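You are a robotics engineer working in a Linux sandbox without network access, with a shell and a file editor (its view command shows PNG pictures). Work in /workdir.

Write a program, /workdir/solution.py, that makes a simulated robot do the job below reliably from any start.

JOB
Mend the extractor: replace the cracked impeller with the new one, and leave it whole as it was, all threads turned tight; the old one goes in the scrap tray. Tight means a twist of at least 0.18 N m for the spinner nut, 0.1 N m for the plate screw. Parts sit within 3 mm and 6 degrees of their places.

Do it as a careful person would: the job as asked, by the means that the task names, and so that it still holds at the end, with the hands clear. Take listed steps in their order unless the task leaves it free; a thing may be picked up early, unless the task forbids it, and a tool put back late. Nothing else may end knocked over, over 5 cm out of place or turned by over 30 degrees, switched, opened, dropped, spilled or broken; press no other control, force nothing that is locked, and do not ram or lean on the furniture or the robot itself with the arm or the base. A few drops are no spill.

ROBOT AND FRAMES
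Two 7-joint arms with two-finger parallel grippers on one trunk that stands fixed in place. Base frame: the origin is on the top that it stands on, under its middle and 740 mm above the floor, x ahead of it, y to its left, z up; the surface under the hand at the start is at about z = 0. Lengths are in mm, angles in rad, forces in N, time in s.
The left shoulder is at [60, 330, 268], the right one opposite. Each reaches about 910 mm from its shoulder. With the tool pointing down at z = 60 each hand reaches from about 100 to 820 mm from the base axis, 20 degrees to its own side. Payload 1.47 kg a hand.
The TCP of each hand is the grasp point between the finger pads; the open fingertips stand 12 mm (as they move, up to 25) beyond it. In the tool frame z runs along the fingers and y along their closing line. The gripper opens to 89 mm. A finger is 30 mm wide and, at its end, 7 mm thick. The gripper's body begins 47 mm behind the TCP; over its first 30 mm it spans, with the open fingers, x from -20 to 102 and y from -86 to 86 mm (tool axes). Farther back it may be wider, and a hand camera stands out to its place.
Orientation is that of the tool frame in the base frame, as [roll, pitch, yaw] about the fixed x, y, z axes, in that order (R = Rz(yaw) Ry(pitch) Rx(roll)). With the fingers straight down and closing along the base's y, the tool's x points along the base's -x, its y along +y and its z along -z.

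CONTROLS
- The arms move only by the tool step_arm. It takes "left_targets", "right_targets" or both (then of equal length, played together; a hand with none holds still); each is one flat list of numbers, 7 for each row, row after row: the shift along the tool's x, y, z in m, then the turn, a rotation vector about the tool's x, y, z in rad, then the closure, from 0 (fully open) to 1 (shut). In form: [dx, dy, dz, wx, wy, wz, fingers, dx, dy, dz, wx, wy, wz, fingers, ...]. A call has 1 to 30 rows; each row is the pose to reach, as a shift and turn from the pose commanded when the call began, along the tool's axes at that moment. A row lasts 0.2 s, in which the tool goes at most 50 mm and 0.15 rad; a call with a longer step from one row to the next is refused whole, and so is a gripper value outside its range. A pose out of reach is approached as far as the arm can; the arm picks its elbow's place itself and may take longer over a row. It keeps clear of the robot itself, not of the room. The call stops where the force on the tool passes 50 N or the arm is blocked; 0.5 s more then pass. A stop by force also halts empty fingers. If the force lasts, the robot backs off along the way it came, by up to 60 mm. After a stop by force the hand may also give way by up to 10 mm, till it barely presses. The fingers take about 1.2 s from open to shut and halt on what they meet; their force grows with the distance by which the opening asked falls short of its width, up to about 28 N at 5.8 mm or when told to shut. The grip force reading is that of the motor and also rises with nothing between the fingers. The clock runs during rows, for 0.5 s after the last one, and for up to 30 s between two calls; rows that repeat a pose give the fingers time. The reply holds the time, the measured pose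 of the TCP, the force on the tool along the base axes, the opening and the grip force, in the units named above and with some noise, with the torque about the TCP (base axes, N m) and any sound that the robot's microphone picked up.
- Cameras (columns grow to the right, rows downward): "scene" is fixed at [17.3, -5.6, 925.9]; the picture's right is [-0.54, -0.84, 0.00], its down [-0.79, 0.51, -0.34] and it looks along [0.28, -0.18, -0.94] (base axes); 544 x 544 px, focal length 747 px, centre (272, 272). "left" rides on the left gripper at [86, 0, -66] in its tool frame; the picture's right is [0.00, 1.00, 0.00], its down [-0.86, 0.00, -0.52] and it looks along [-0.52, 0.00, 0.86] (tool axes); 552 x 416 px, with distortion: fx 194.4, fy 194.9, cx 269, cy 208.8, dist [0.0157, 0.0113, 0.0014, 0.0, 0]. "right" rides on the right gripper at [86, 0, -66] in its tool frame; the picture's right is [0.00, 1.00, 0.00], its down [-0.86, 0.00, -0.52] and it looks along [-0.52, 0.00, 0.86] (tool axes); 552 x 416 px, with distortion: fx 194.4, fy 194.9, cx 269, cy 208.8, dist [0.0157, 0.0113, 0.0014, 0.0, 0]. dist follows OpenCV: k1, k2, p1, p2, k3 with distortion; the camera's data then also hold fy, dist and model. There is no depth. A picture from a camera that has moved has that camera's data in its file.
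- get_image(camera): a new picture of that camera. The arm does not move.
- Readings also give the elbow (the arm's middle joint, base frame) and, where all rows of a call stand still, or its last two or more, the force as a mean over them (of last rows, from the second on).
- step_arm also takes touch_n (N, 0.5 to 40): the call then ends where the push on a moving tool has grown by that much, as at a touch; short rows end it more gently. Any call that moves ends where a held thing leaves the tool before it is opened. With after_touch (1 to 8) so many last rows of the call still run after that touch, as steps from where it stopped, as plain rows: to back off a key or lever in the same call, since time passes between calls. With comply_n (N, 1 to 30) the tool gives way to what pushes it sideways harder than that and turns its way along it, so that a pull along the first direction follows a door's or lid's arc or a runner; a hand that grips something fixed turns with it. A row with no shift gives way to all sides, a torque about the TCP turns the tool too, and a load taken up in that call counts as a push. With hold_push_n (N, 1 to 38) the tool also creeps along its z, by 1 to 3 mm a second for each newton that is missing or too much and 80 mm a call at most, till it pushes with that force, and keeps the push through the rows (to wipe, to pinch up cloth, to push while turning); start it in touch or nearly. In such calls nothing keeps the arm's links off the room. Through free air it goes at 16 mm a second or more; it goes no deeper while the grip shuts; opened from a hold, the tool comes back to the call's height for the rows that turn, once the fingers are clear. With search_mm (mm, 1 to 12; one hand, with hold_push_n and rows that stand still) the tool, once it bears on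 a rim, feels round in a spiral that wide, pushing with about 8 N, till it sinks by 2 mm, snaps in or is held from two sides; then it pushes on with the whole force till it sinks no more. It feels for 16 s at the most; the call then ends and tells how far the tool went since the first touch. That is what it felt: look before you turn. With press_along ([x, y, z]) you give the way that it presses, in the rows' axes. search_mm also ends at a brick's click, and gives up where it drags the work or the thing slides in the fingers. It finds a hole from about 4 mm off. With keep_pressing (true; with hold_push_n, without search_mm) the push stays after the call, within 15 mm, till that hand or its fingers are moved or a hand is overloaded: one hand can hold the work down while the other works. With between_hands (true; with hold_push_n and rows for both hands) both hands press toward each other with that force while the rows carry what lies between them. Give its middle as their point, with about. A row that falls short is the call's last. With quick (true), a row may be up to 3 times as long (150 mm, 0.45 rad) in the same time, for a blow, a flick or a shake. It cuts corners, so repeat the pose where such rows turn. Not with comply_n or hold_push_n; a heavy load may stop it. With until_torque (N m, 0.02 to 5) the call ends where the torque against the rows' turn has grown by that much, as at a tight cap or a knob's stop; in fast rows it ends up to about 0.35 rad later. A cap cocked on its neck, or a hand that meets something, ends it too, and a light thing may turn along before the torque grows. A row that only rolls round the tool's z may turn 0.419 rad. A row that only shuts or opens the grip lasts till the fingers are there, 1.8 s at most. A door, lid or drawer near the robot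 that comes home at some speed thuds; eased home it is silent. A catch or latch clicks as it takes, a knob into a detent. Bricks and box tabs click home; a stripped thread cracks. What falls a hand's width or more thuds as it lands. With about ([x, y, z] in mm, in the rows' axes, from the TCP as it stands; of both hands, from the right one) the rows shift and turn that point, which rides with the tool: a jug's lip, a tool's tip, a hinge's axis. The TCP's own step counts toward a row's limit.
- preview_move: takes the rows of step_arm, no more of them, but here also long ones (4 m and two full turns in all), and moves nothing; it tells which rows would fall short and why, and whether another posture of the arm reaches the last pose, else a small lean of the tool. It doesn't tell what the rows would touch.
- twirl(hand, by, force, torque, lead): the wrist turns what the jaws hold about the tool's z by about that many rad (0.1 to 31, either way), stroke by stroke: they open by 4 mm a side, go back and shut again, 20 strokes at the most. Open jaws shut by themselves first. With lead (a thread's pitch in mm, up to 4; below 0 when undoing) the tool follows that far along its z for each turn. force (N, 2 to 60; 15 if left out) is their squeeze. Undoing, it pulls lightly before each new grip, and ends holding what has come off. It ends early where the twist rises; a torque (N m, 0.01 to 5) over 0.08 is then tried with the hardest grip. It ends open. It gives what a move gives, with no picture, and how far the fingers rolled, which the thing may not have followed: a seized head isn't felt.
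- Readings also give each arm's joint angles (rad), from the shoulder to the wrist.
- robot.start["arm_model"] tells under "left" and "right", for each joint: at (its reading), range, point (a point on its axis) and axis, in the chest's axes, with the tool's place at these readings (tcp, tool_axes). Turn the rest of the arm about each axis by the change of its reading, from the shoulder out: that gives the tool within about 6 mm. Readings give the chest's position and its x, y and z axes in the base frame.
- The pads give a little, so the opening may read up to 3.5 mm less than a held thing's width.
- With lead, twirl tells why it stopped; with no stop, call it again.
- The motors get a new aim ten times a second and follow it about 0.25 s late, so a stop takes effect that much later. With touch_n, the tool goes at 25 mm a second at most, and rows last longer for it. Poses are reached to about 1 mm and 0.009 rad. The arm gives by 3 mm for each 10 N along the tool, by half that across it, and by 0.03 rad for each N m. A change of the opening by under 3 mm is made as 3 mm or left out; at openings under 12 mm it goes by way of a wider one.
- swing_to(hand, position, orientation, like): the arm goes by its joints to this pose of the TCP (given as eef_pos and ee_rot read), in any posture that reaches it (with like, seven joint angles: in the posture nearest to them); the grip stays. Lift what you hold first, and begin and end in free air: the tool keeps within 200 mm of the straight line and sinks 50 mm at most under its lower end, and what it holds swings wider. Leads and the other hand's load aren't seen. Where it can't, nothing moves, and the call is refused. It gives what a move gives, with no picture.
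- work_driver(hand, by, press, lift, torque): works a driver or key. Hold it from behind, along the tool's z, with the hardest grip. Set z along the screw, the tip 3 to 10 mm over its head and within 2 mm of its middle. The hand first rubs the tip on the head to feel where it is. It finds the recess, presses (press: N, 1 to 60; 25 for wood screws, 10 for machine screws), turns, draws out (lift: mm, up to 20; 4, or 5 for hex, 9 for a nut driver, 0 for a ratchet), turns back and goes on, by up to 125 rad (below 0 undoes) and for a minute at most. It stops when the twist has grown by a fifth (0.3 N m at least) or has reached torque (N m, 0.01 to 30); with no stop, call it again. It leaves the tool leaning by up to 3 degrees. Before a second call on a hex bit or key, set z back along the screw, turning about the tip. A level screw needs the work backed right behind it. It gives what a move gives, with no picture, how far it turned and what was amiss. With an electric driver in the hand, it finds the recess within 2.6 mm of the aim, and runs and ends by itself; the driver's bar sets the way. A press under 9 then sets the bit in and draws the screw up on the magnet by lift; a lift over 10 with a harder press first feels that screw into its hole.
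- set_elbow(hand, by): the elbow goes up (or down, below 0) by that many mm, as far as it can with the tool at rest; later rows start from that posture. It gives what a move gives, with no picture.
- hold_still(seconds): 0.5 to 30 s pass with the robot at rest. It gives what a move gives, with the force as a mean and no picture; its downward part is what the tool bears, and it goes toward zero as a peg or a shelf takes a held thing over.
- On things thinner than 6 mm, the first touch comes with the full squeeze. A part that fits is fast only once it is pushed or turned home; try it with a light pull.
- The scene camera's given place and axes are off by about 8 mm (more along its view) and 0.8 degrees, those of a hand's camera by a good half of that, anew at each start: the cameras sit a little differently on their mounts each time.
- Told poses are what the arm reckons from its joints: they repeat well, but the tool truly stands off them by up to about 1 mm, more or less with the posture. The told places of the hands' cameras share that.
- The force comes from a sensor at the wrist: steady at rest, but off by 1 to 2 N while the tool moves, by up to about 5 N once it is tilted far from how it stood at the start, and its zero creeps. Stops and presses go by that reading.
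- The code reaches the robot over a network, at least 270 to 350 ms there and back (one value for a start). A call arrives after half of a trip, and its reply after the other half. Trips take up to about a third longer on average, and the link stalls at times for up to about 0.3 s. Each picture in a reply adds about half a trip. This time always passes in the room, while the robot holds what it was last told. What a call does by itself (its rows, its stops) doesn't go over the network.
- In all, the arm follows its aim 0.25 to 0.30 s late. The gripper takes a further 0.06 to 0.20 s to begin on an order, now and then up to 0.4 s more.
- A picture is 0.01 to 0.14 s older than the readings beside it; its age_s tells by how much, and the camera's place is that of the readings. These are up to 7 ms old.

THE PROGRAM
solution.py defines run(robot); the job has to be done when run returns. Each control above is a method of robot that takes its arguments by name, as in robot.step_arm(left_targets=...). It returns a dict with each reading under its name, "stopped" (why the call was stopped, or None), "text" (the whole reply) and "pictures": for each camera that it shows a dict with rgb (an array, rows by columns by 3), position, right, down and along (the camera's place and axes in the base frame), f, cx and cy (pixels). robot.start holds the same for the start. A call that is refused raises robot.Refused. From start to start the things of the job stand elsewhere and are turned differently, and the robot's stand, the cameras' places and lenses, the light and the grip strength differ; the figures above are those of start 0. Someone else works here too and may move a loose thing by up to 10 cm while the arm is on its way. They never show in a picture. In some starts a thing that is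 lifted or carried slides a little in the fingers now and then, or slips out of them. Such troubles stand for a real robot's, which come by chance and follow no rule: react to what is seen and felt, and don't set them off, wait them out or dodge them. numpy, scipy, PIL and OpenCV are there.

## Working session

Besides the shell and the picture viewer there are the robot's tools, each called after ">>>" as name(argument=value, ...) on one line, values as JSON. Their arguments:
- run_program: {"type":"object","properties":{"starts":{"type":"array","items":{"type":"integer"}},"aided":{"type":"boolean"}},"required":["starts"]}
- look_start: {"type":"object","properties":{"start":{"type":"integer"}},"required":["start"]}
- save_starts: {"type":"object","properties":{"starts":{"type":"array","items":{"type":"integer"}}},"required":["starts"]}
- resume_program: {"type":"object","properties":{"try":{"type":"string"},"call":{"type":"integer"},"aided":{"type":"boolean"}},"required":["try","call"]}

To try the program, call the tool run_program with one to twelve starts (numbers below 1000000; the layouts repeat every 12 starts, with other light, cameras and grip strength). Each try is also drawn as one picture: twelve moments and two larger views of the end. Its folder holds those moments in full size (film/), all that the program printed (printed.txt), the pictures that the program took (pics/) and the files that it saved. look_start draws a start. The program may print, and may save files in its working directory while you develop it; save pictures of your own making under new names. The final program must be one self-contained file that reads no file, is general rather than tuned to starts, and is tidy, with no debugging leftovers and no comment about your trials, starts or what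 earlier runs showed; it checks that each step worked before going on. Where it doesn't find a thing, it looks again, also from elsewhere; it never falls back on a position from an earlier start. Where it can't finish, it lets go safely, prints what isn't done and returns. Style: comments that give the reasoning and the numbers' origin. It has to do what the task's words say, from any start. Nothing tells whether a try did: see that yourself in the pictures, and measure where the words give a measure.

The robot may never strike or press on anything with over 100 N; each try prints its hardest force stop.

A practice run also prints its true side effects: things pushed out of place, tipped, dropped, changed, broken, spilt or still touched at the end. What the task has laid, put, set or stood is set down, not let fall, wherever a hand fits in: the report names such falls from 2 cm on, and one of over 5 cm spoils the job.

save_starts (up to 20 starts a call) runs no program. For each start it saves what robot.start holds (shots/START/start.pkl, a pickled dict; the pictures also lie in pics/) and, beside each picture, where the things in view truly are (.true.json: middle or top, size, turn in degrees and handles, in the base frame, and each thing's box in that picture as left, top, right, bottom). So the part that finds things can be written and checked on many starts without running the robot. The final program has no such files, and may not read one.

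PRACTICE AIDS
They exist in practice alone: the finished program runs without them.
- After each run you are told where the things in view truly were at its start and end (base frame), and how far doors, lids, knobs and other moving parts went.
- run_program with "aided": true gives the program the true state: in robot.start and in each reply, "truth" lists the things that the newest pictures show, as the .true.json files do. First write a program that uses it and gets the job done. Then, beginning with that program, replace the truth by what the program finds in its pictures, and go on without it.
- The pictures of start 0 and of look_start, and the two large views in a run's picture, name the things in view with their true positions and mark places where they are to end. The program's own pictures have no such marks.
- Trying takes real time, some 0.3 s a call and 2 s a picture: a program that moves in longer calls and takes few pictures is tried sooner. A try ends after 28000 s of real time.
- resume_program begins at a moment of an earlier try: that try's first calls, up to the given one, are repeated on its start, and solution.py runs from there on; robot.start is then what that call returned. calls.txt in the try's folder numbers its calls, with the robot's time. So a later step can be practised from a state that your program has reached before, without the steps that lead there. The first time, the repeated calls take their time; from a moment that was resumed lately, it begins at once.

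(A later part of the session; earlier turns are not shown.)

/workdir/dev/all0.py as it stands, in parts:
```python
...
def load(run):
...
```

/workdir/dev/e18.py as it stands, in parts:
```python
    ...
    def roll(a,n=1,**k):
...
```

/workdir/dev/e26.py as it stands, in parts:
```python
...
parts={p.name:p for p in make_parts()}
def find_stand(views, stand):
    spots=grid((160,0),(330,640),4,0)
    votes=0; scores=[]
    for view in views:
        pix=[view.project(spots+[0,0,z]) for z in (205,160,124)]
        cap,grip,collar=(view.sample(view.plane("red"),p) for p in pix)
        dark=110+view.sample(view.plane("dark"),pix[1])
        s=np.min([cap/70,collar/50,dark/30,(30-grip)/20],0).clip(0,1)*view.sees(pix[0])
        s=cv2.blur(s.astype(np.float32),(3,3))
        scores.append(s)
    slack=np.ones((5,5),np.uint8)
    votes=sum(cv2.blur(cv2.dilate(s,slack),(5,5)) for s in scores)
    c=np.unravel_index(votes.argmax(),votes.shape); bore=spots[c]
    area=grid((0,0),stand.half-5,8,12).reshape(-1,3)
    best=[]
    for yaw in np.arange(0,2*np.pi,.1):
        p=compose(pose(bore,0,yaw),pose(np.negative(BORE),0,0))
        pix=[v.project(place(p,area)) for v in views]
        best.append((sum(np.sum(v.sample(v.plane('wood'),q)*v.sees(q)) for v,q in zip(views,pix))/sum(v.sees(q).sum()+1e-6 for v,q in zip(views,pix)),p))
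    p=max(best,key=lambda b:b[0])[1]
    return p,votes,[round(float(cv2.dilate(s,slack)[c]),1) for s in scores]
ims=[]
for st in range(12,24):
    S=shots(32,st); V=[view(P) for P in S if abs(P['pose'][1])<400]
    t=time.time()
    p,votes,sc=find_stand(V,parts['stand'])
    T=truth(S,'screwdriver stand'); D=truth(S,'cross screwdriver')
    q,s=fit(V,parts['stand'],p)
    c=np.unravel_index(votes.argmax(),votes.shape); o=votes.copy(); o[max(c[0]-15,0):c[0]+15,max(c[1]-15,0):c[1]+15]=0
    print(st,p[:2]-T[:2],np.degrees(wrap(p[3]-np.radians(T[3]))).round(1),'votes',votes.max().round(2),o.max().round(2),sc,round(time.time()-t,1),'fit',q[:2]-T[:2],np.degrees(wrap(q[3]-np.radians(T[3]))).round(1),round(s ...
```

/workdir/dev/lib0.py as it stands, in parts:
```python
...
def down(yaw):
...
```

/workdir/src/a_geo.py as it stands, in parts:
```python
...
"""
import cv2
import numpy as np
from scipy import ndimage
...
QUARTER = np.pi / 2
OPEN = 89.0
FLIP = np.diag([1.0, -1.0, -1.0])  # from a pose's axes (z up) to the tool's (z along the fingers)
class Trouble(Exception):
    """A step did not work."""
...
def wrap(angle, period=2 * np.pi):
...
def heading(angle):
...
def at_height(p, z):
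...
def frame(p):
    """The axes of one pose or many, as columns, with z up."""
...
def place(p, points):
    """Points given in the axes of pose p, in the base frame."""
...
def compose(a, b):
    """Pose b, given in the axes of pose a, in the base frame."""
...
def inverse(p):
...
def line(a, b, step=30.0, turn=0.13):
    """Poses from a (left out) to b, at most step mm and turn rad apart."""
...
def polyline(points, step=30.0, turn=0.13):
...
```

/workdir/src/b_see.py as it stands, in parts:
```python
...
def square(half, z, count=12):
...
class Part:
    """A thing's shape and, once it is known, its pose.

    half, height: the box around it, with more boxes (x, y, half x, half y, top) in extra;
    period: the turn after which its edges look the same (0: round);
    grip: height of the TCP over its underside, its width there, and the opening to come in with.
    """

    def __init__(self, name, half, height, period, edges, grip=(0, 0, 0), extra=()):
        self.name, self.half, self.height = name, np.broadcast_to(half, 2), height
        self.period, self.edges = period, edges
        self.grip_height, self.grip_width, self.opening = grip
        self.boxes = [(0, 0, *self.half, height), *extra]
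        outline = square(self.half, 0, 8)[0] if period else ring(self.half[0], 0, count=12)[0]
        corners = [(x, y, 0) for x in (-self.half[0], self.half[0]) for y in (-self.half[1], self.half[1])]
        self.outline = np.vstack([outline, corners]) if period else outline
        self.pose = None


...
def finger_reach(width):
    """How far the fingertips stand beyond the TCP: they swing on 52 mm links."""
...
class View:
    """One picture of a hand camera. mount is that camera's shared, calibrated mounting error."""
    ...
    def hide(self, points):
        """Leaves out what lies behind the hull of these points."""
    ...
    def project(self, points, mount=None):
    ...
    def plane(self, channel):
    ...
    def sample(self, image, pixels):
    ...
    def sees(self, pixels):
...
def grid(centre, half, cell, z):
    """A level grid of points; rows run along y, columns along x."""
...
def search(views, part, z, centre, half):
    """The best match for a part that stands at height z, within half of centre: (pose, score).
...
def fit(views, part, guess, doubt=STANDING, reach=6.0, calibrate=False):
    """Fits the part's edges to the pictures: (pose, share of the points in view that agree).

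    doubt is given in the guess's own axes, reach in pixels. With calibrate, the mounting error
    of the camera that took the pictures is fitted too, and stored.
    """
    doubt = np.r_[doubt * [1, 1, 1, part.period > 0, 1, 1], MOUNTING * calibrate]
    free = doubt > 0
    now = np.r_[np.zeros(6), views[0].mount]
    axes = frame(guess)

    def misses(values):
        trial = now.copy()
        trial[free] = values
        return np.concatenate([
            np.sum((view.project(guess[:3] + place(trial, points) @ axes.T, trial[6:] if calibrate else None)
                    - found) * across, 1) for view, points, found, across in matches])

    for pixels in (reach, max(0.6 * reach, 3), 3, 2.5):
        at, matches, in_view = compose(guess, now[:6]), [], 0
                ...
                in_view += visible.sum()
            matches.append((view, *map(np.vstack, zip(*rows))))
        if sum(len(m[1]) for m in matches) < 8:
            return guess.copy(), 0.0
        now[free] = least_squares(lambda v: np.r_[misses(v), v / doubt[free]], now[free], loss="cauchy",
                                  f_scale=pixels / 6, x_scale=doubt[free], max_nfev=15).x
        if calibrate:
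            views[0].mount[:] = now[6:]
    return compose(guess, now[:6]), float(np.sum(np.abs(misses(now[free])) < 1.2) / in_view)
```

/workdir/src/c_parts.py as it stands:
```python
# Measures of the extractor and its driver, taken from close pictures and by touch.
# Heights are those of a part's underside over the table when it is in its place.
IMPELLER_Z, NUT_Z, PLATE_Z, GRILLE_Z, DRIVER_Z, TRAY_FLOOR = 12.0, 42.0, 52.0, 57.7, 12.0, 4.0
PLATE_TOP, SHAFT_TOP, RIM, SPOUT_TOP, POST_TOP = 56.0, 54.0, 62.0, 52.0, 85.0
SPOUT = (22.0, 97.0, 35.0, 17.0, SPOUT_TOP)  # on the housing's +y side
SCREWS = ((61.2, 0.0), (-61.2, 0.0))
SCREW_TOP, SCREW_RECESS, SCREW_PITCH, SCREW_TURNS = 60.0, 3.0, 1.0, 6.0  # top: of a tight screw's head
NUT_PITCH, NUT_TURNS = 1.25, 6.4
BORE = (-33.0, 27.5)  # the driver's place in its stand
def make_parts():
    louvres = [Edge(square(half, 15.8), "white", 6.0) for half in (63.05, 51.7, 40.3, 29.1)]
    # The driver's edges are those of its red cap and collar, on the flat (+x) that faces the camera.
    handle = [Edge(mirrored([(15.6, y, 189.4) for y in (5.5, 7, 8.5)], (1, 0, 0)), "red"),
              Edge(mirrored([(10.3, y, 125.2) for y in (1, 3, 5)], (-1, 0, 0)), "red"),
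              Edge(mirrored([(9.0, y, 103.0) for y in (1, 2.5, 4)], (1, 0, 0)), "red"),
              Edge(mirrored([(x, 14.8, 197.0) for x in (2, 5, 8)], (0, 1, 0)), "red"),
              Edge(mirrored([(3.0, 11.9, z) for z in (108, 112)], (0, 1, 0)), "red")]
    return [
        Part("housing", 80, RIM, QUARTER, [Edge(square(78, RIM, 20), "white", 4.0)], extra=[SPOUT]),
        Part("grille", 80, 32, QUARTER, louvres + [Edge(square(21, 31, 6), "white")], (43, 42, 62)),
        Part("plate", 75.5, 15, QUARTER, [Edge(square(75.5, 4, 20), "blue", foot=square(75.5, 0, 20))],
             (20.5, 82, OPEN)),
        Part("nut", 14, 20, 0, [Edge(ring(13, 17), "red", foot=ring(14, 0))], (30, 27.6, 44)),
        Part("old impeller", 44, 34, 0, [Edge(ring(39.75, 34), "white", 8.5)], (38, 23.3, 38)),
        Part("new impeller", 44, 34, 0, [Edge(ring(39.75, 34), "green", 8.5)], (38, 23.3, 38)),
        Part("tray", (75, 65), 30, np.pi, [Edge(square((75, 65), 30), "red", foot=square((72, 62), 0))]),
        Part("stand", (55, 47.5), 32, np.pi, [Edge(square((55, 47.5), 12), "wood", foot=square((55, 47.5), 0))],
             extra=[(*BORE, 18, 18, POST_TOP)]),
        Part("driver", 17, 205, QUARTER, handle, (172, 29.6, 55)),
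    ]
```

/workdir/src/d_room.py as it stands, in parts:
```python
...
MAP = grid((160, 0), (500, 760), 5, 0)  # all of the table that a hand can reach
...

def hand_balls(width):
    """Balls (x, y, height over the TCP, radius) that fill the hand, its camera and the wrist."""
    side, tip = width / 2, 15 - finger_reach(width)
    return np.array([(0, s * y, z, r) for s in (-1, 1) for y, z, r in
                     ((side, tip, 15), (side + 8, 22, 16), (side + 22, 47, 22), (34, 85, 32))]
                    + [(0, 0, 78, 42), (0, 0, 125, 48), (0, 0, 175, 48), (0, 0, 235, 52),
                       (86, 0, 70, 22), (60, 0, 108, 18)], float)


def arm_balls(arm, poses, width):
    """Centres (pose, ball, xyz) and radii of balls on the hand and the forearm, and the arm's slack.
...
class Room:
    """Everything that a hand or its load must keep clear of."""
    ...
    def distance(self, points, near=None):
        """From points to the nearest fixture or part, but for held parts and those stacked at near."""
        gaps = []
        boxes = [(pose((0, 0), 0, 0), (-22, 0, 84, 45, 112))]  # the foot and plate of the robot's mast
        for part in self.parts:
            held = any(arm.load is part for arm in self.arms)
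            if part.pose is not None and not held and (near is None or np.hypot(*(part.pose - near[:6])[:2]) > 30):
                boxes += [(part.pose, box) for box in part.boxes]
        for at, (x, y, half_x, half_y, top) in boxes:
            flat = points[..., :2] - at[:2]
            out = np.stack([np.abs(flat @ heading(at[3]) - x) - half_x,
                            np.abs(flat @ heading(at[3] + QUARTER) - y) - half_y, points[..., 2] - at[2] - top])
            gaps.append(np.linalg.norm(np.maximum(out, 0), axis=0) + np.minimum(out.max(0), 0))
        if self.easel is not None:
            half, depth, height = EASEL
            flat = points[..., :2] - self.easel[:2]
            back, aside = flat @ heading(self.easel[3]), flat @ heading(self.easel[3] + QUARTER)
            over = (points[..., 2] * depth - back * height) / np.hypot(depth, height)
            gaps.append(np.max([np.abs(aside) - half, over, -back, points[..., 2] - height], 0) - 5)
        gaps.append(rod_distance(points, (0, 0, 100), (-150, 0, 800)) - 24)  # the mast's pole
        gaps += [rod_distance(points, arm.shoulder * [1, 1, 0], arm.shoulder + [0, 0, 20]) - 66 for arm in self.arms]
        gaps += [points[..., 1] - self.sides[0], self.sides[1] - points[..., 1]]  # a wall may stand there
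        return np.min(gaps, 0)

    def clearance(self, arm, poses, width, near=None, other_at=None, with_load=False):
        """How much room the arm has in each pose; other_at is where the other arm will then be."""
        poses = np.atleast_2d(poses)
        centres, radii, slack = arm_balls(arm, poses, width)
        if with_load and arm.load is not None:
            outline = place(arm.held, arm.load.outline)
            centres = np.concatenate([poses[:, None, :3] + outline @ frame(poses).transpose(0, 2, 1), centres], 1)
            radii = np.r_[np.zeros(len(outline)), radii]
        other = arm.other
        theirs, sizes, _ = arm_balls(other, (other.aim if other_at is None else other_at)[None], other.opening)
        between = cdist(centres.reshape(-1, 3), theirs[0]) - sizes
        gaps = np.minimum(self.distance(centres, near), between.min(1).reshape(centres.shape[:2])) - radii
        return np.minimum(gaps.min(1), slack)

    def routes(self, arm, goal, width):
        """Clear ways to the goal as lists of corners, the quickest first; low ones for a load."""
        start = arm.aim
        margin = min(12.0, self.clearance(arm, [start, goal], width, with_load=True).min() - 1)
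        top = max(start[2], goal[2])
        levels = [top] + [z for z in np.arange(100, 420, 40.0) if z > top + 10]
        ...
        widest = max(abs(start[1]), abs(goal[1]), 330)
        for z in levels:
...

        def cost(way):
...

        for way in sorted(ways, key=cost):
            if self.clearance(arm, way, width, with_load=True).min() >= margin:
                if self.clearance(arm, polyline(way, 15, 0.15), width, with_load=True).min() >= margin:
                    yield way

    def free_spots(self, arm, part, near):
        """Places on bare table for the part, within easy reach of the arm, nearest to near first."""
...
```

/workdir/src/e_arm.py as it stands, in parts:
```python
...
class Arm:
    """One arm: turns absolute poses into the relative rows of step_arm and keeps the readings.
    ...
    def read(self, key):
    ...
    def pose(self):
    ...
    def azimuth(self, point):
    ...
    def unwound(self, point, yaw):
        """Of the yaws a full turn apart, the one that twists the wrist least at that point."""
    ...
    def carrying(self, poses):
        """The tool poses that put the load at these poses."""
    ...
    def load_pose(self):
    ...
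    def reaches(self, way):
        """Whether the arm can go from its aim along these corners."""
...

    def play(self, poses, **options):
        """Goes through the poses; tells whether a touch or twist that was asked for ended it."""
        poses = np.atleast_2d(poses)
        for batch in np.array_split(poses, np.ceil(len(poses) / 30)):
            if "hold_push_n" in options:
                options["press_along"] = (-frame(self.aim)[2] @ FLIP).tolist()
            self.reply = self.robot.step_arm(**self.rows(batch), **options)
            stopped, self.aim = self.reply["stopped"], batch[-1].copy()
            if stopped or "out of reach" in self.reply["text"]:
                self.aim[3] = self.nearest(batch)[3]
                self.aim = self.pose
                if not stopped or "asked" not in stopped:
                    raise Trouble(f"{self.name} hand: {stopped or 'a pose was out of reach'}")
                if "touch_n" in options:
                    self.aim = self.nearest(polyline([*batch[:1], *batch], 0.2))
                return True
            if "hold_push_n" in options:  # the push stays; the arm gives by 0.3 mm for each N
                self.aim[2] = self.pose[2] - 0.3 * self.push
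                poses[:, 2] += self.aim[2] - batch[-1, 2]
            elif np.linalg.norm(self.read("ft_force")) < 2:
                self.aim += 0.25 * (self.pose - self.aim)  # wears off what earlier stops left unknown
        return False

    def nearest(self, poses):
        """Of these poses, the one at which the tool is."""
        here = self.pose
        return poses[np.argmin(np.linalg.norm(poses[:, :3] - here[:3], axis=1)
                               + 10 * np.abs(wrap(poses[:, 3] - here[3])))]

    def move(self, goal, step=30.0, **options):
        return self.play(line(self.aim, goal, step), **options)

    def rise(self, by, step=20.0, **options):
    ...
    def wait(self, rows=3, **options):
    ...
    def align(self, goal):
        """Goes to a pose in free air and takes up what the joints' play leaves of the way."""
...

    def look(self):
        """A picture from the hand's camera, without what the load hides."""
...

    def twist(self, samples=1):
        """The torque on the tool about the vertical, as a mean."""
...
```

```bash
cd /workdir; python3 - <<'E'
import re
p='src/e_arm.py'; s=open(p).read()
a=s.index('    def play(self'); b=s.index('    def move(self')
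s=s[:a]+'''    def play(self, poses, **options):
        """Goes through the poses; tells whether a touch or twist that was asked for ended it."""
        poses = np.array(poses, ndmin=2)
        for batch in np.array_split(poses, np.ceil(len(poses) / 30)):
            path = [self.aim, *batch]
            if "hold_push_n" in options:
                options["press_along"] = (-frame(self.aim)[2] @ FLIP).tolist()
            self.reply = self.robot.step_arm(**self.rows(batch), **options)
            stopped, self.aim = self.reply["stopped"], batch[-1].copy()
            if stopped or "out of reach" in self.reply["text"]:
                # After a touch the commanded pose lies on the path; after other stops it is the measured one.
                path = polyline(path, 0.5)
                off = path - self.pose
                self.aim = path[np.argmin(np.linalg.norm(off[:, :3], axis=1) + 20 * np.abs(wrap(off[:, 3])))]
                if not stopped or "row's line" not in stopped:
                    self.aim = self.pose
                if not stopped or "asked" not in stopped:
                    raise Trouble(f"{self.name} hand: {stopped or 'a pose was out of reach'}")
                return True
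            if "hold_push_n" in options:  # the push stays, and the arm gives by 0.3 mm for each N
                poses[:, 2] += self.pose[2] - 0.3 * self.push - self.aim[2]
                self.aim = batch[-1].copy()
            elif np.linalg.norm(self.read("ft_force")) < 2:
                self.aim += 0.25 * (self.pose - self.aim)  # wears off what earlier stops left unknown
        return False

'''+s[b:]
a=s.index('    def look(self'); b=s.index('    def twist(self')
s=s[:a]+'''    def roll(self, axis, yaw, step, climb=0.0):
        """Tool poses that turn the load to this yaw about the upright axis, step rad a row at most.

        Only a tool that rolls about its own z may take steps over 0.15 rad.
        """
        start = compose(self.aim, self.held)
        start = pose(axis, start[2], start[3])
        straight = np.hypot(*self.held[:2]) < 1.7 and np.hypot(*self.held[4:]) < 0.02
        return self.carrying(line(start, pose(axis, start[2] + climb, yaw), turn=min(step, 0.4 if straight else 0.14)))

    def look(self):
        return View(self.robot.get_image(camera=self.name)["pictures"][self.name], self.pose, self.width, self.mount)

'''+s[b:]
open(p,'w').write(s)

p='src/d_room.py'; s=open(p).read()
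s=s.replace('''    def clearance(self, arm, poses, width, near=None, other_at=None, with_load=False):
        """How much room the arm has in each pose; other_at is where the other arm will then be."""
''','''    def clearance(self, arm, poses, width, near=None, other=None, with_load=False):
        """How much room the arm has in each pose, with the other hand at rest or at (pose, width)."""
''').replace('''        other = arm.other
        theirs, sizes, _ = arm_balls(other, (other.aim if other_at is None else other_at)[None], other.opening)
''','''        other_pose, other_width = other or (arm.other.rest, OPEN)
        theirs, sizes, _ = arm_balls(arm.other, other_pose[None], other_width)
''').replace('''        start = arm.aim
        margin = min(12.0, self.clearance(arm, [start, goal], width, with_load=True).min() - 1)
''','''        def room(poses):
            return self.clearance(arm, poses, width, other=(arm.other.aim, arm.other.width), with_load=True).min()

        start = arm.aim
        margin = min(12.0, room([start, goal]) - 1)
''').replace('''            if self.clearance(arm, way, width, with_load=True).min() >= margin:
                if self.clearance(arm, polyline(way, 15, 0.15), width, with_load=True).min() >= margin:
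                    yield way
''','''            if room(way) >= margin and room(polyline(way, 15, 0.15)) >= margin:
                yield way
''').replace('near[:6]','near')
s=s.replace('''def hand_balls(width):''','''def find_stand(views, stand):
    """The stand's pose, and in how many pictures the driver shows in it.

    The driver is the one upright thing that is red at its cap, dark below and red again at its
    collar. The stand's base then lies on that side of it where the pictures show most wood.
    """
    votes = 0
    for view in views:
        pixels = [view.project(MAP + [0, 0, z]) for z in (205, 160, 124)]
        cap, shank, collar = (view.sample(view.plane("red"), p) for p in pixels)
        dark = 110 + view.sample(view.plane("dark"), pixels[1])
        likeness = np.min([cap / 70, collar / 50, dark / 30, (30 - shank) / 20], 0).clip(0, 1) * view.sees(pixels[0])
        votes += cv2.blur(cv2.dilate(cv2.blur(np.float32(likeness), (3, 3)), np.ones((4, 4), np.uint8)), (4, 4))
    bore = MAP[np.unravel_index(votes.argmax(), votes.shape)]
    base = grid((0, 0), stand.half - 5, 8, 12).reshape(-1, 3)

    def wood(at):
        pixels = [(view, view.project(place(at, base))) for view in views]
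        return np.mean(np.concatenate([[0]] + [view.sample(view.plane("wood"), p)[view.sees(p)] for view, p in pixels]))

    poses = [compose(pose(bore, 0, yaw), pose(np.negative(BORE), 0, 0)) for yaw in np.arange(-np.pi, np.pi, 0.1)]
    return max(poses, key=wood), float(votes.max())


def find_spout(views, at):
    """Of the four quarter turns of the fan's pose, the one that puts the spout where the pictures show it."""
    x, y, half_x, half_y, top = SPOUT
    spots = grid((x, y + 8), (half_x + 14, half_y + 6), 3, top).reshape(-1, 3)
    out = np.max(np.abs(spots[:, :2] - [x, y]) - [half_x, half_y], 1)

    def contrast(turned):
        gains = [0]
        for view in views:
            pixels = view.project(place(turned, spots))
            white, seen = view.sample(view.plane("white"), pixels), view.sees(pixels)
            if seen.mean() > 0.8:
                gains.append(white[seen & (out < -4)].mean() - white[seen & (out > 4)].mean())
        return np.mean(gains)

    return max((at + [0, 0, 0, k * QUARTER, 0, 0] for k in range(4)), key=contrast)


def hand_balls(width):''')
open(p,'w').write(s)

p='src/b_see.py'; s=open(p).read()
s=s.replace('''    grip: height of the TCP over its underside, its width there, and the opening to come in with.
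    """

    def __init__(self, name, half, height, period, edges, grip=(0, 0, 0), extra=()):
        self.name, self.half, self.height = name, np.broadcast_to(half, 2), height
        self.period, self.edges = period, edges
        self.grip_height, self.grip_width, self.opening = grip
''','''    grip: height of the TCP over its underside, the hand's turn, the part's width there, and the
    opening to come in with; home: the height of its underside in the fan.
    """

    def __init__(self, name, half, height, period, edges, grip=(0, 0, 0, 0), home=0.0, extra=()):
        self.name, self.half, self.height = name, np.broadcast_to(half, 2), height
        self.period, self.edges, self.home = period, edges, home
        self.grip_height, self.grip_turn, self.grip_width, self.opening = grip
''')
s=s.replace("float(np.sum(np.abs(misses(now[free])) < 1.2) / in_view)","float(np.sum(np.abs(misses(now[free])) < 1.2) / max(in_view, least))")
s=s.replace("    axes = frame(guess)\n","    axes = frame(guess)\n    least = 0.3 * sum(len(edge.points) for edge in part.edges)  # a few points prove nothing\n")
s=s.replace("import cv2\n","import cv2\n")
open(p,'w').write(s)

p='src/c_parts.py'; s=open(p).read()
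s=s.replace('''(43, 42, 62)),''','''(43, 0, 42, 62), 57.7),''').replace('(20.5, 82, OPEN)),','(20.5, QUARTER / 2, 82, OPEN), 52.0),').replace('(30, 27.6, 44)),','(30, 0, 27.6, 44), 42.0),').replace('(38, 23.3, 38)),','(38, 0, 23.3, 38), 12.0),').replace('(172, 29.6, 55)),','(172, 0, 29.6, 55), 12.0),')
s=s.replace('''# Heights are those of a part's underside over the table when it is in its place.
IMPELLER_Z, NUT_Z, PLATE_Z, GRILLE_Z, DRIVER_Z, TRAY_FLOOR = 12.0, 42.0, 52.0, 57.7, 12.0, 4.0
PLATE_TOP, SHAFT_TOP, RIM, SPOUT_TOP, POST_TOP = 56.0, 54.0, 62.0, 52.0, 85.0
''','''PLATE_TOP, SHAFT_TOP, RIM, SPOUT_TOP, POST_TOP, TRAY_FLOOR = 56.0, 54.0, 62.0, 52.0, 85.0, 4.0
''').replace('''SCREW_TOP, SCREW_RECESS, SCREW_PITCH, SCREW_TURNS = 60.0, 3.0, 1.0, 6.0  # top: of a tight screw's head
''','''SCREW_IN, SCREW_OUT = 57.0, 63.0  # height of the driver's tip in a screw that is tight or free
SCREW_RECESS, SCREW_PITCH = 3.0, 1.0
''')
open(p,'w').write(s)
p='src/a_geo.py'; s=open(p).read()
s=s.replace('import cv2\n','from itertools import islice\n\nimport cv2\n',1)
open(p,'w').write(s)
E
cat > src/f_hands.py <<'E'
# ---------------------------------------------------------------------------------- handling

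HOVER = 66.0  # over a grip: the fingertips then clear even the driver's cap
CARRY = 78.0  # a load's underside on its way: over the housing's rim and every loose part
AGREE = 0.5   # share of a part's edge points that must agree for it to count as seen


class Hands:
    """Finding, fetching, carrying and placing the parts, with whichever arm has the room."""

    def __init__(self, robot):
        left, right = self.arms = Arm(robot, "left"), Arm(robot, "right")
        left.other, right.other = right, left
        parts = make_parts()
        self.housing, self.grille, self.plate, self.nut, self.old, self.new, self.tray, self.stand, self.driver = parts
        self.room = Room(self.arms, parts)
        self.closed = True

    def where(self, part):
        """A part has a pose of its own only while it lies out of its place."""
        if part.pose is not None:
            return part.pose.copy()
        if part is self.driver:
            return compose(self.stand.pose, pose(BORE, part.home, 0))
        return at_height(self.housing.pose, part.home)

    # ------------------------------------------------------------------------------ moving

    def travel(self, arm, goal, opening=None, then=(), alone=True):
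        """Takes the hand to goal, if there is a clear way and the poses after it are in reach too."""
        if alone:
            self.retire(arm.other)
        for way in islice(self.room.routes(arm, goal, max(arm.width, opening or 0)), 8):
            if arm.reaches([*way[1:], *then]):
                arm.opening = arm.opening if opening is None else opening
                # Each corner is held for a row, for the arm follows late and would cut it.
                legs = [[*line(a, b, 25 if arm.load else 40, 0.14), b] for a, b in zip(way, way[1:]) if np.any(a != b)]
                arm.play(sum(legs, []) + [goal])
                return True
        return False

    def retire(self, arm):
        if np.linalg.norm(arm.aim[:3] - arm.rest[:3]) > 10 and not self.travel(arm, arm.rest, alone=False):
            raise Trouble(f"the {arm.name} hand has no way back to its rest")

    # ------------------------------------------------------------------------------ looking

    def look(self, arm):
        """A picture without what the load hides."""
        view = arm.look()
        if arm.load:
            outline = arm.load.outline
            view.hide(place(arm.load_pose(), np.vstack([outline, outline + [0, 0, arm.load.height]])))
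        return view

    def outlooks(self, arm, near):
        """Pictures from where the hand is, then from higher up and from other sides."""
        yield self.look(arm)
        for turn in (0.7, -0.7, 2.0, -2.0):
            goal = pose(near, 300, arm.azimuth(near) + turn)
            if self.room.clearance(arm, goal, OPEN)[0] > 10 and self.travel(arm, goal):
                yield self.look(arm)

    def locate(self, arm, part):
        """Measures where the part, or what it sits in, now is; someone may have moved it by 100 mm."""
        if part.pose is None:
            return self.locate(arm, self.stand if part is self.driver else self.housing)
        shape = self.grille if part is self.housing and self.closed else part
        last, views = at_height(part.pose, part.pose[2] + (shape.home if shape is not part else 0)), []
        for view in self.outlooks(arm, last):
            views.append(view)
            guess, _ = search(views, shape, last[2], last, 130 * len(views) ** 0.5)
            guess[3] = last[3] + (wrap(guess[3] - last[3], shape.period) if shape.period else 0)
            found, share = max((fit(views, shape, start) for start in (last, guess)), key=lambda result: result[1])
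            if share > AGREE:
                part.pose = at_height(found, part.pose[2])
                return None
        raise Trouble(f"the {part.name} is not to be seen")

    def check_load(self, arm):
        """Measures how the load lies in the fingers, where it may have slid."""
        part = arm.load
        view = arm.look()
        last = arm.load_pose()
        # In the tool's axes: it can slide along and turn about the closing line, but hardly across it.
        tries = [fit([view], part, compose(view.tool, arm.held + [x, 0, 0, 0, 0, 0]), part.play, 10) for x in (0, -6, 6)]
        found, share = max(tries, key=lambda result: result[1])
        if abs(arm.width - part.grip_width) > 4 or share < 0.4:
            raise Trouble(f"the {part.name} is not in the hand as it should be")
        arm.held = compose(inverse(view.tool), found)

    # ------------------------------------------------------------------------------ gripping

    def grips(self, arm, part, at, lean=0.0):
        """Tool poses that grip the part at that pose, the room that each has, and how handy each is."""
        yaws = arm.unwound(at, at[3] + part.grip_turn + np.arange(0, 6.28, part.period or np.pi / 8))
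        tools = np.array([pose(at, at[2] + part.grip_height, yaw, lean * heading(yaw)) for yaw in yaws])
        room = np.min([self.room.clearance(arm, tools + [0, 0, up, 0, 0, 0], part.opening, at) for up in (0, 90)], 0)
        strain = 4 * np.abs(yaws - arm.azimuth(at)) + np.abs(np.hypot(*(at[:2] - arm.shoulder[:2])) - 320) / 40
        return tools, room, np.minimum(room, 30) - strain

    def choices(self, part, *ends):
        """Ways (arm, tool pose) to grip the part that will also do at the end poses, the best first."""
        found = []
        for arm in self.arms:
            tools, room, merit = self.grips(arm, part, self.where(part))
            for end in ends:  # a round part may be turned at will on its way
                _, end_room, end_merit = self.grips(arm, part, end)
                room = np.minimum(room, end_room if part.period else end_room.max())
                merit = merit + (end_merit if part.period else end_merit.max())
            at_work = np.linalg.norm(arm.aim[:3] - arm.rest[:3]) > 10
            found += [(m + 5 * at_work, arm, tool) for m, r, tool in zip(merit, room, tools) if r > 5]
        return [way[1:] for way in sorted(found, key=lambda way: -way[0])]

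    def fetch(self, part, choices):
        """Grips the part in the first of choices() that can be reached; returns the arm."""
        for _ in range(4):
            before = self.where(part)
            for arm, tool in choices()[:6]:
                if self.travel(arm, at_height(tool, tool[2] + HOVER), part.opening, [tool]):
                    break
            else:
                raise Trouble(f"no hand can reach the {part.name}")
            grip = compose(inverse(before), tool)
            self.locate(arm, part)
            tool = compose(self.where(part), grip)
            tool[3] = arm.aim[3] + wrap(tool[3] - arm.aim[3])
            hover = at_height(tool, tool[2] + HOVER)
            if np.linalg.norm(hover[:3] - arm.aim[:3]) > 12 or abs(hover[3] - arm.aim[3]) > 0.15:
                continue  # it isn't where it was: choose and look again
            arm.align(hover)
            if not arm.rise(-HOVER, 5, touch_n=5):
                arm.grip(0)
                if abs(arm.width - part.grip_width) < 3:
                    if part is self.driver or not part.period:  # these count their yaw from the hand's
                        grip = pose((0, 0), part.grip_height, 0, np.hypot(*tool[4:]) * heading(0))
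                    arm.load, arm.held = part, inverse(grip)
                    return arm
                arm.grip(part.opening)
            arm.move(hover, 10)
        raise Trouble(f"the fingers don't get hold of the {part.name}")

    def lift(self, arm, to=CARRY):
        """Lifts the load, the first 24 mm gently and only while nothing holds it back."""
        if arm.rise(24, 2.5, touch_n=7):
            raise Trouble(f"the {arm.load.name} doesn't come free")
        arm.load.pose = None
        arm.rise(max(to - arm.load_pose()[2], 1), 12)

    # ------------------------------------------------------------------------------ placing

    def stance(self, arm, at):
        """The load's pose for being put at that pose, with the yaw that suits the arm."""
        at = np.array(at, float)
        if arm.load.period:
            at[3] = arm.unwound(at, at[3] - arm.held[3]) + arm.held[3]
        else:
            tools, _, merit = self.grips(arm, arm.load, at)
            at[3] = tools[merit.argmax(), 3]
        return at

    def bring(self, arm, at, height=CARRY):
        """Carries the load to that height over the pose."""
        return self.travel(arm, arm.carrying(at_height(at, height)), then=[arm.carrying(at)])

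    def lower(self, arm, at, force=3.0):
        """Lowers the load till it bears on something; returns how far it then is over that pose."""
        arm.rise(at[2] - 4 - arm.load_pose()[2], 4, touch_n=force)
        return arm.load_pose()[2] - at[2]

    def wiggle(self, arm, radius, twist=0.0, force=3.0):
        """Presses lightly and goes once round a small circle, so that the load finds its way in."""
        angles = np.linspace(0, 2 * np.pi, 17)
        steps = np.zeros((17, 6))
        steps[:, :2], steps[:, 3] = heading(angles).T, twist * np.sin(3 * angles)
        arm.play([*(arm.aim + radius * steps), arm.aim], hold_push_n=force)

    def seat(self, arm, at, above, slack=2.5):
        """Lowers the load into a close fit from that height; where it hangs on the rim, it is wiggled in."""
        arm.align(arm.carrying(at_height(at, above)))
        twist = 0.014 if arm.load in (self.plate, self.grille) else 0  # 1 mm at their edges
        for radius in (1.0, 1.5, 2.2, 3.0):
            if self.lower(arm, at) < slack:
                return
            self.wiggle(arm, radius, twist)
        if self.lower(arm, at) > slack:
            raise Trouble(f"the {arm.load.name} doesn't go into its place")

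    def release(self, arm, loose_at=None):
        """Lets go; a part that isn't in its place keeps its pose, at the height loose_at."""
        part, at = arm.load, arm.load_pose()
        part.pose = None if loose_at is None else pose(at, loose_at, at[3])
        arm.load = None
        arm.grip(part.opening)
        arm.rise(HOVER, 15)

    def park(self, arm):
        """Sets the load down on a free spot of the table."""
        part = arm.load
        for spot in self.room.free_spots(arm, part, arm.aim)[::3]:
            at = pose(spot, 0, arm.azimuth(spot) + arm.held[3])
            tools = arm.carrying([at, at_height(at, CARRY)])
            if self.room.clearance(arm, tools, OPEN).min() > 25 and self.bring(arm, at):
                self.check_load(arm)
                arm.move(arm.carrying(at_height(at, 50)), 15)
                if self.lower(arm, at) < 6:
                    return self.release(arm, 0)
                arm.move(arm.carrying(at_height(at, CARRY)), 15)
                self.room.table &= np.linalg.norm(MAP - spot, axis=-1) > part.half[0]  # something lies there
        raise Trouble(f"there is no free spot for the {part.name}")


E
cat > src/g_job.py <<'E'
# ---------------------------------------------------------------------------------- the job

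class Job(Hands):
    """The steps of the repair. Each can be tried again after it went wrong part of the way."""

    def __init__(self, robot):
        super().__init__(robot)
        self.levels = [SCREW_IN, SCREW_IN]  # how far out each screw stands
        self.nut_level = self.nut.home
        self.fan_home = None
        self.driver_turn = 0.0

    # ------------------------------------------------------------------------------ getting to know the table

    def survey(self):
        """Finds everything from above, then calibrates both cameras on the grille."""
        views = {arm: [] for arm in self.arms}
        order = sorted(self.arms, key=lambda arm: abs(arm.aim[1]))
        for arm in order:
            arm.move(at_height(arm.aim, max(arm.aim[2], 330)))  # over the driver and the easel
        for turn in (0.0, 0.8, -0.8):
            for arm in order:
                for goal in (pose((300, 110 * arm.side), 390, 0.15 * arm.side), arm.rest):
                    if self.travel(arm, goal + [0, 0, 0, turn * arm.side, 0, 0], OPEN, alone=False):
                        views[arm].append(arm.look())
            everything = sum(views.values(), [])
            fan, score = search(everything, self.grille, self.grille.home, MAP[0, 0] / 2 + MAP[-1, -1] / 2, (330, 640))
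            self.stand.pose, votes = find_stand(everything, self.stand)
            scores = [score]
            for part in (self.new, self.tray):
                part.pose, score = search(everything, part, 0, MAP[0, 0] / 2 + MAP[-1, -1] / 2, (330, 640))
                scores.append(score)
            if min(scores) > 0.35 and votes > 0.9:
                break
        else:
            raise Trouble("the fan, the new impeller, the tray or the driver is not to be seen")
        self.housing.pose = at_height(fan, 0)
        self.room.survey(everything)
        for arm in order[::-1]:
            views[arm] += self.calibrate(arm)
        everything = sum(views.values(), [])
        self.housing.pose = self.fan_home = find_spout(everything, self.housing.pose)
        for part in (self.new, self.tray, self.stand):
            part.pose, _ = fit(everything, part, part.pose)
        self.room.survey(everything)

    def calibrate(self, arm):
        """Fits the camera's mounting to pictures of the grille from several sides and heights."""
        views = []
        for turn, z in ((1.7, 240), (0.6, 150), (-0.6, 150), (-1.7, 240), (0.0, 300)):
            goal = pose(self.housing.pose, z, arm.azimuth(self.housing.pose) + turn)
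            for share in (1.0, 0.6):  # a smaller turn, where the mast or an arm's base is near
                goal[3] -= (1 - share) * turn
                if self.room.clearance(arm, goal, OPEN)[0] > 12 and self.travel(arm, goal):
                    views.append(arm.look())
                    break
        if len(views) < 3:
            raise Trouble(f"the {arm.name} hand doesn't get over the fan")
        last = self.where(self.grille)
        guess, _ = search(views[-1:], self.grille, last[2], last, 130)
        guess, _ = fit(views[-1:], self.grille, guess)
        found, share = fit(views, self.grille, guess, calibrate=True)
        if share < 0.7:
            raise Trouble("the pictures of the grille don't agree")
        self.housing.pose = at_height(found, 0)
        return views

    # ------------------------------------------------------------------------------ planning

    def swings(self, arm, held, axis, heights, width):
        """Ranges of yaw, of three, two and one quarter turns, in which the arm can turn a load at that axis."""
        yaws = arm.azimuth(axis) + np.arange(-16, 17) * QUARTER / 8
        grip = inverse(held)
        room = np.min([self.room.clearance(arm, [compose(pose(axis, z, yaw), grip) for yaw in yaws], width,
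                                           self.housing.pose) for z in heights], 0)
        for quarters in (3, 2, 1):
            worst = ndimage.minimum_filter1d(room, 8 * quarters + 1, mode="constant", cval=-np.inf)
            best = np.argmax(np.minimum(worst, 30) - 0.1 * np.abs(yaws - yaws[16]))
            if worst[best] > 12:
                yield yaws[best - 4 * quarters], yaws[best + 4 * quarters]

    def driver_choices(self):
        """Ways to grip the driver with which both screws can be turned by half a turn or more at a stroke.

        The hand leans away from its own shoulder where the stand is close to it.
        """
        found = []
        for arm in self.arms:
            for lean in (0.0, 0.15, 0.3, 0.45):
                held = inverse(pose((0, 0), self.driver.grip_height, 0, (lean, 0)))
                swing = min(np.ptp(next(self.swings(arm, held, place(self.housing.pose, (*screw, 0)), (SCREW_IN, CARRY), 30), 0))
                            for screw in SCREWS)
                if swing > 3:
                    found += [(merit + 4 * swing - 40 * lean - 8 * (lean > 0), arm, tool) for tool, room, merit
                              in zip(*self.grips(arm, self.driver, self.where(self.driver), lean)) if room > 5]
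        return [way[1:] for way in sorted(found, key=lambda way: -way[0])]

    def presses(self, arm, tool):
        """Poses in which the other hand can hold the spout down while this one grips the grille there."""
        found = []
        outward = self.housing.pose[3] + QUARTER
        tip = place(self.housing.pose, (SPOUT[0], SPOUT[1], SPOUT_TOP))
        for lean in (0.4, 0.55):
            for turn in (-2.2, -QUARTER, -0.95, 0.95, QUARTER, 2.2):
                press = pose(tip, tip[2], arm.other.unwound(tip, outward + turn), lean * heading(outward))
                press[:3] = place(press, (0, 0, finger_reach(0)))
                poses = [press, compose(press, pose((0, 0), HOVER, 0))]
                room = min(self.room.clearance(arm.other, poses, 0, self.housing.pose,
                                               (tool + [0, 0, up, 0, 0, 0], self.grille.grip_width)).min() for up in (0, 25))
                if room > 5:
                    found.append((min(room, 25) - 3 * abs(press[3] - arm.other.azimuth(tip)) - 20 * lean, press))
        return sorted(found, key=lambda way: -way[0])

    def grille_choices(self):
        found = [(self.presses(arm, tool), arm, tool) for arm, tool in self.choices(self.grille)]
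        return [way[1:] for _, way in sorted(((way[0][0][0] - 2 * rank, way) for rank, way in enumerate(found) if way[0]),
                                             key=lambda ranked: -ranked[0])]

    def work_spot(self):
        """The nearest pose of the fan, on a free straight way, at which every step has room."""
        start = self.housing.pose
        spots = grid(start, 200, 20, 0).reshape(-1, 3)
        try:
            for spot in spots[np.argsort(np.linalg.norm(spots - start[:3], axis=1), kind="stable")]:
                self.housing.pose = start
                goal = pose(spot, 0, start[3])
                outline = np.vstack([self.housing.outline, square(SPOUT[2:4], 0, 3)[0] + [*SPOUT[:2], 0]])
                room = [self.room.distance(place(at, outline), start).min() for at in (start, *line(start, goal, 15))]
                if min(room) >= min(room[0], 12) - 1 and (np.allclose(goal, start) or self.room.on_table(place(goal, outline), start)):
                    self.housing.pose = goal
                    if self.driver_choices() and self.grille_choices():
                        return goal
        finally:
            self.housing.pose = start
        raise Trouble("there is no room to work on the fan")

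    # ------------------------------------------------------------------------------ the fan as a whole

    def slide_fan(self, goal):
        """Slides the closed fan over the table by the grille's boss."""
        if np.hypot(*(goal - self.housing.pose)[:2]) < 12:
            return
        arm = self.fetch(self.grille, lambda: self.choices(self.grille, at_height(goal, self.grille.home)))
        shift = (goal - self.housing.pose) * [1, 1, 0, 0, 0, 0]
        try:
            arm.move(arm.aim + shift, 5)
        finally:
            self.housing.pose = pose(arm.pose, 0, self.housing.pose[3])
            self.release(arm)
        self.locate(arm, self.housing)
        if np.hypot(*(goal - self.housing.pose)[:2]) > 12:
            raise Trouble("the fan did not slide along")

    def make_room(self):
        self.slide_fan(self.work_spot())

    def restore_fan(self):
        self.slide_fan(self.fan_home)

    # ------------------------------------------------------------------------------ the grille

    def take_off_grille(self):
        """The catch can hold more than the fan weighs, so the other hand holds the spout down."""
        if not self.closed:
            return
        arm = self.fetch(self.grille, self.grille_choices)
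        holder, start = arm.other, arm.aim
        for _, press in self.presses(arm, arm.aim)[:4]:
            above = compose(press, pose((0, 0), HOVER, 0))
            if self.travel(holder, above, 0, [press], alone=False):
                break
        else:
            raise Trouble("the other hand doesn't get to the spout")
        if not holder.move(compose(press, pose((0, 0), -6, 0)), 5, touch_n=4) or abs(holder.aim[2] - press[2]) > 5:
            raise Trouble("the other hand missed the spout")
        holder.wait(4, hold_push_n=15)
        idle = arm.push
        for _ in range(10):
            arm.rise(3, 1.5)
            if "pop" in arm.reply["text"] or (arm.pose[2] > start[2] + 5 and idle - arm.push < 3):
                self.closed = False
                break
        else:
            arm.move(start, 3)
        holder.move(above, 8)
        if self.closed:
            raise Trouble("the grille doesn't come off")
        self.retire(holder)
        self.lift(arm)
        self.park(arm)

    def put_on_grille(self):
        arm, at = self.bring_square(self.grille)
        self.seat(arm, at, RIM + 4, 6)
        for force in (3, 3, 12, 22, 32, 38):
            if force == 3:
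                self.wiggle(arm, 1.2, 0.014)
            else:
                arm.wait(8, hold_push_n=force)
            if "snap" in arm.reply["text"]:
                break
        else:
            arm.move(arm.pose, 2)
            raise Trouble("the grille doesn't snap in")
        arm.move(arm.pose, 2)
        self.closed = True
        self.release(arm)

    def bring_square(self, part):
        """Brings the plate or grille over the housing, which is measured first: they will hide it."""
        def choices():
            return self.choices(part, at_height(self.housing.pose, part.home))

        for arm, tool in choices()[:4]:
            over = compose(at_height(self.housing.pose, part.home), compose(inverse(part.pose), tool))
            if self.travel(arm, pose(over, 140, arm.unwound(over, over[3])), OPEN):
                self.locate(arm, self.housing)
                break
        arm = self.fetch(part, choices)
        self.lift(arm)
        at = self.stance(arm, at_height(self.housing.pose, part.home))
        if not self.bring(arm, at):
            raise Trouble(f"there is no way to the housing with the {part.name}")
        self.check_load(arm)
        return arm, at

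    # ------------------------------------------------------------------------------ threads

    def begin_strokes(self, arm, axis, heights, undo):
        """Carries the load over the axis, to the start of the widest stroke there is room for."""
        for swing in self.swings(arm, arm.held, axis, heights, arm.load.opening):
            start, end = swing if undo else swing[::-1]
            stroke = arm.carrying(line(pose(axis, heights[0], start), pose(axis, heights[0], end), turn=QUARTER))
            if self.travel(arm, arm.carrying(pose(axis, CARRY, start)), then=stroke):
                return start, end
        raise Trouble(f"there is no room to turn the {arm.load.name}")

    def wind(self, arm, axis, end, step, press, tight, samples):
        """Turns the load clockwise toward the yaw end, in small steps once it bites; tells whether it is tight."""
        idle, twist, onset = arm.twist(samples), 0.0, 0.45 * tight
        while compose(arm.aim, arm.held)[3] > end + 0.03:
            if twist < 0.7 * onset:
                rows = arm.roll(axis, end, step)
                if not arm.play([arm.aim, *rows, rows[-1]], hold_push_n=press, until_torque=onset):
                    return False
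            rows = arm.roll(axis, max(end, compose(arm.aim, arm.held)[3] - 0.05), step)
            arm.play([*rows, rows[-1], rows[-1]], hold_push_n=press)
            twist = arm.twist(samples) - idle
            if twist > tight:
                return True
        return False

    def take_driver(self):
        arm = self.fetch(self.driver, self.driver_choices)
        self.driver_turn = arm.aim[3] - self.stand.pose[3]
        self.lift(arm, POST_TOP + 15)
        return arm

    def stow_driver(self, arm):
        def bore():
            at = self.where(self.driver)
            at[3] = arm.unwound(at, at[3] + self.driver_turn)
            return at

        for _ in range(3):
            before = bore()
            if not self.bring(arm, before, POST_TOP + 15):
                raise Trouble("there is no way back to the stand")
            self.locate(arm, self.stand)
            if np.linalg.norm(bore()[:2] - arm.load_pose()[:2]) < 12 and arm.load_pose()[2] < POST_TOP + 30:
                break
        self.check_load(arm)
        self.seat(arm, bore(), POST_TOP + 5, 5)
        self.release(arm)

    def turn_screws(self, undo):
        arm = self.take_driver()
        for k in (0, 1):
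            if self.levels[k] is not None and (self.levels[k] < SCREW_OUT or not undo):
                self.turn_screw(arm, k, undo)
        self.stow_driver(arm)

    def turn_screw(self, arm, k, undo):
        """Turns a screw free or tight. Strokes of whole quarter turns keep the cross in line with its recess."""
        def spot(aside=0.0):
            return place(self.housing.pose, (SCREWS[k][0], SCREWS[k][1] + aside, 0))

        for _ in range(3):
            start, end = self.begin_strokes(arm, spot(), (SCREW_IN, CARRY), undo)
            self.locate(arm, self.housing)
            if np.linalg.norm(spot()[:2] - arm.load_pose()[:2]) < 12 and arm.load_pose()[2] < CARRY + 10:
                break
        self.check_load(arm)

        # The plate beside the screw gives the tip's height, which tells how deep the screw stands.
        arm.move(arm.carrying(pose(spot(20), CARRY - 6, start)))
        self.lower(arm, pose(spot(20), PLATE_TOP - 2, start))
        arm.wait(4, hold_push_n=7)
        error = arm.load_pose()[2] - PLATE_TOP
        if abs(error) > 6:
            raise Trouble("the driver doesn't find the plate")
        arm.held[:3] = place(arm.held, (0, 0, -error))
        arm.move(arm.carrying(pose(spot(20), CARRY - 6, start)), 8)

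        axis, climb = spot(), SCREW_PITCH * (end - start) / (2 * np.pi)
        arm.align(arm.carrying(pose(axis, self.levels[k] + SCREW_RECESS + 3, start)))
        level, spare, misses = self.levels[k], 0.0, 0
        for _ in range(int(11 * SCREW_PITCH / abs(climb))):
            arm.move(arm.carrying(pose(axis, level + SCREW_RECESS, start)))
            arm.wait(2, hold_push_n=7)
            if misses and arm.load_pose()[2] > level + 1.5:
                self.wiggle(arm, 0.9 * misses, 0.3 / misses, 4)
            tight = False
            if undo:
                rows = arm.roll(axis, end, 0.4)
                arm.play([*rows, rows[-1]], hold_push_n=7)
            else:  # fast rows overshoot, so they are kept for where the screw is far from home
                near = level + climb < SCREW_IN + 0.8
                tight = self.wind(arm, axis, end, 0.12 if near else 0.4, 9, 0.18, 2)
            tip = arm.load_pose()[2]
            expected = np.clip(level + climb, SCREW_IN, SCREW_OUT)
            if tip < expected + 1.5:
                spare += climb * (expected == SCREW_OUT)
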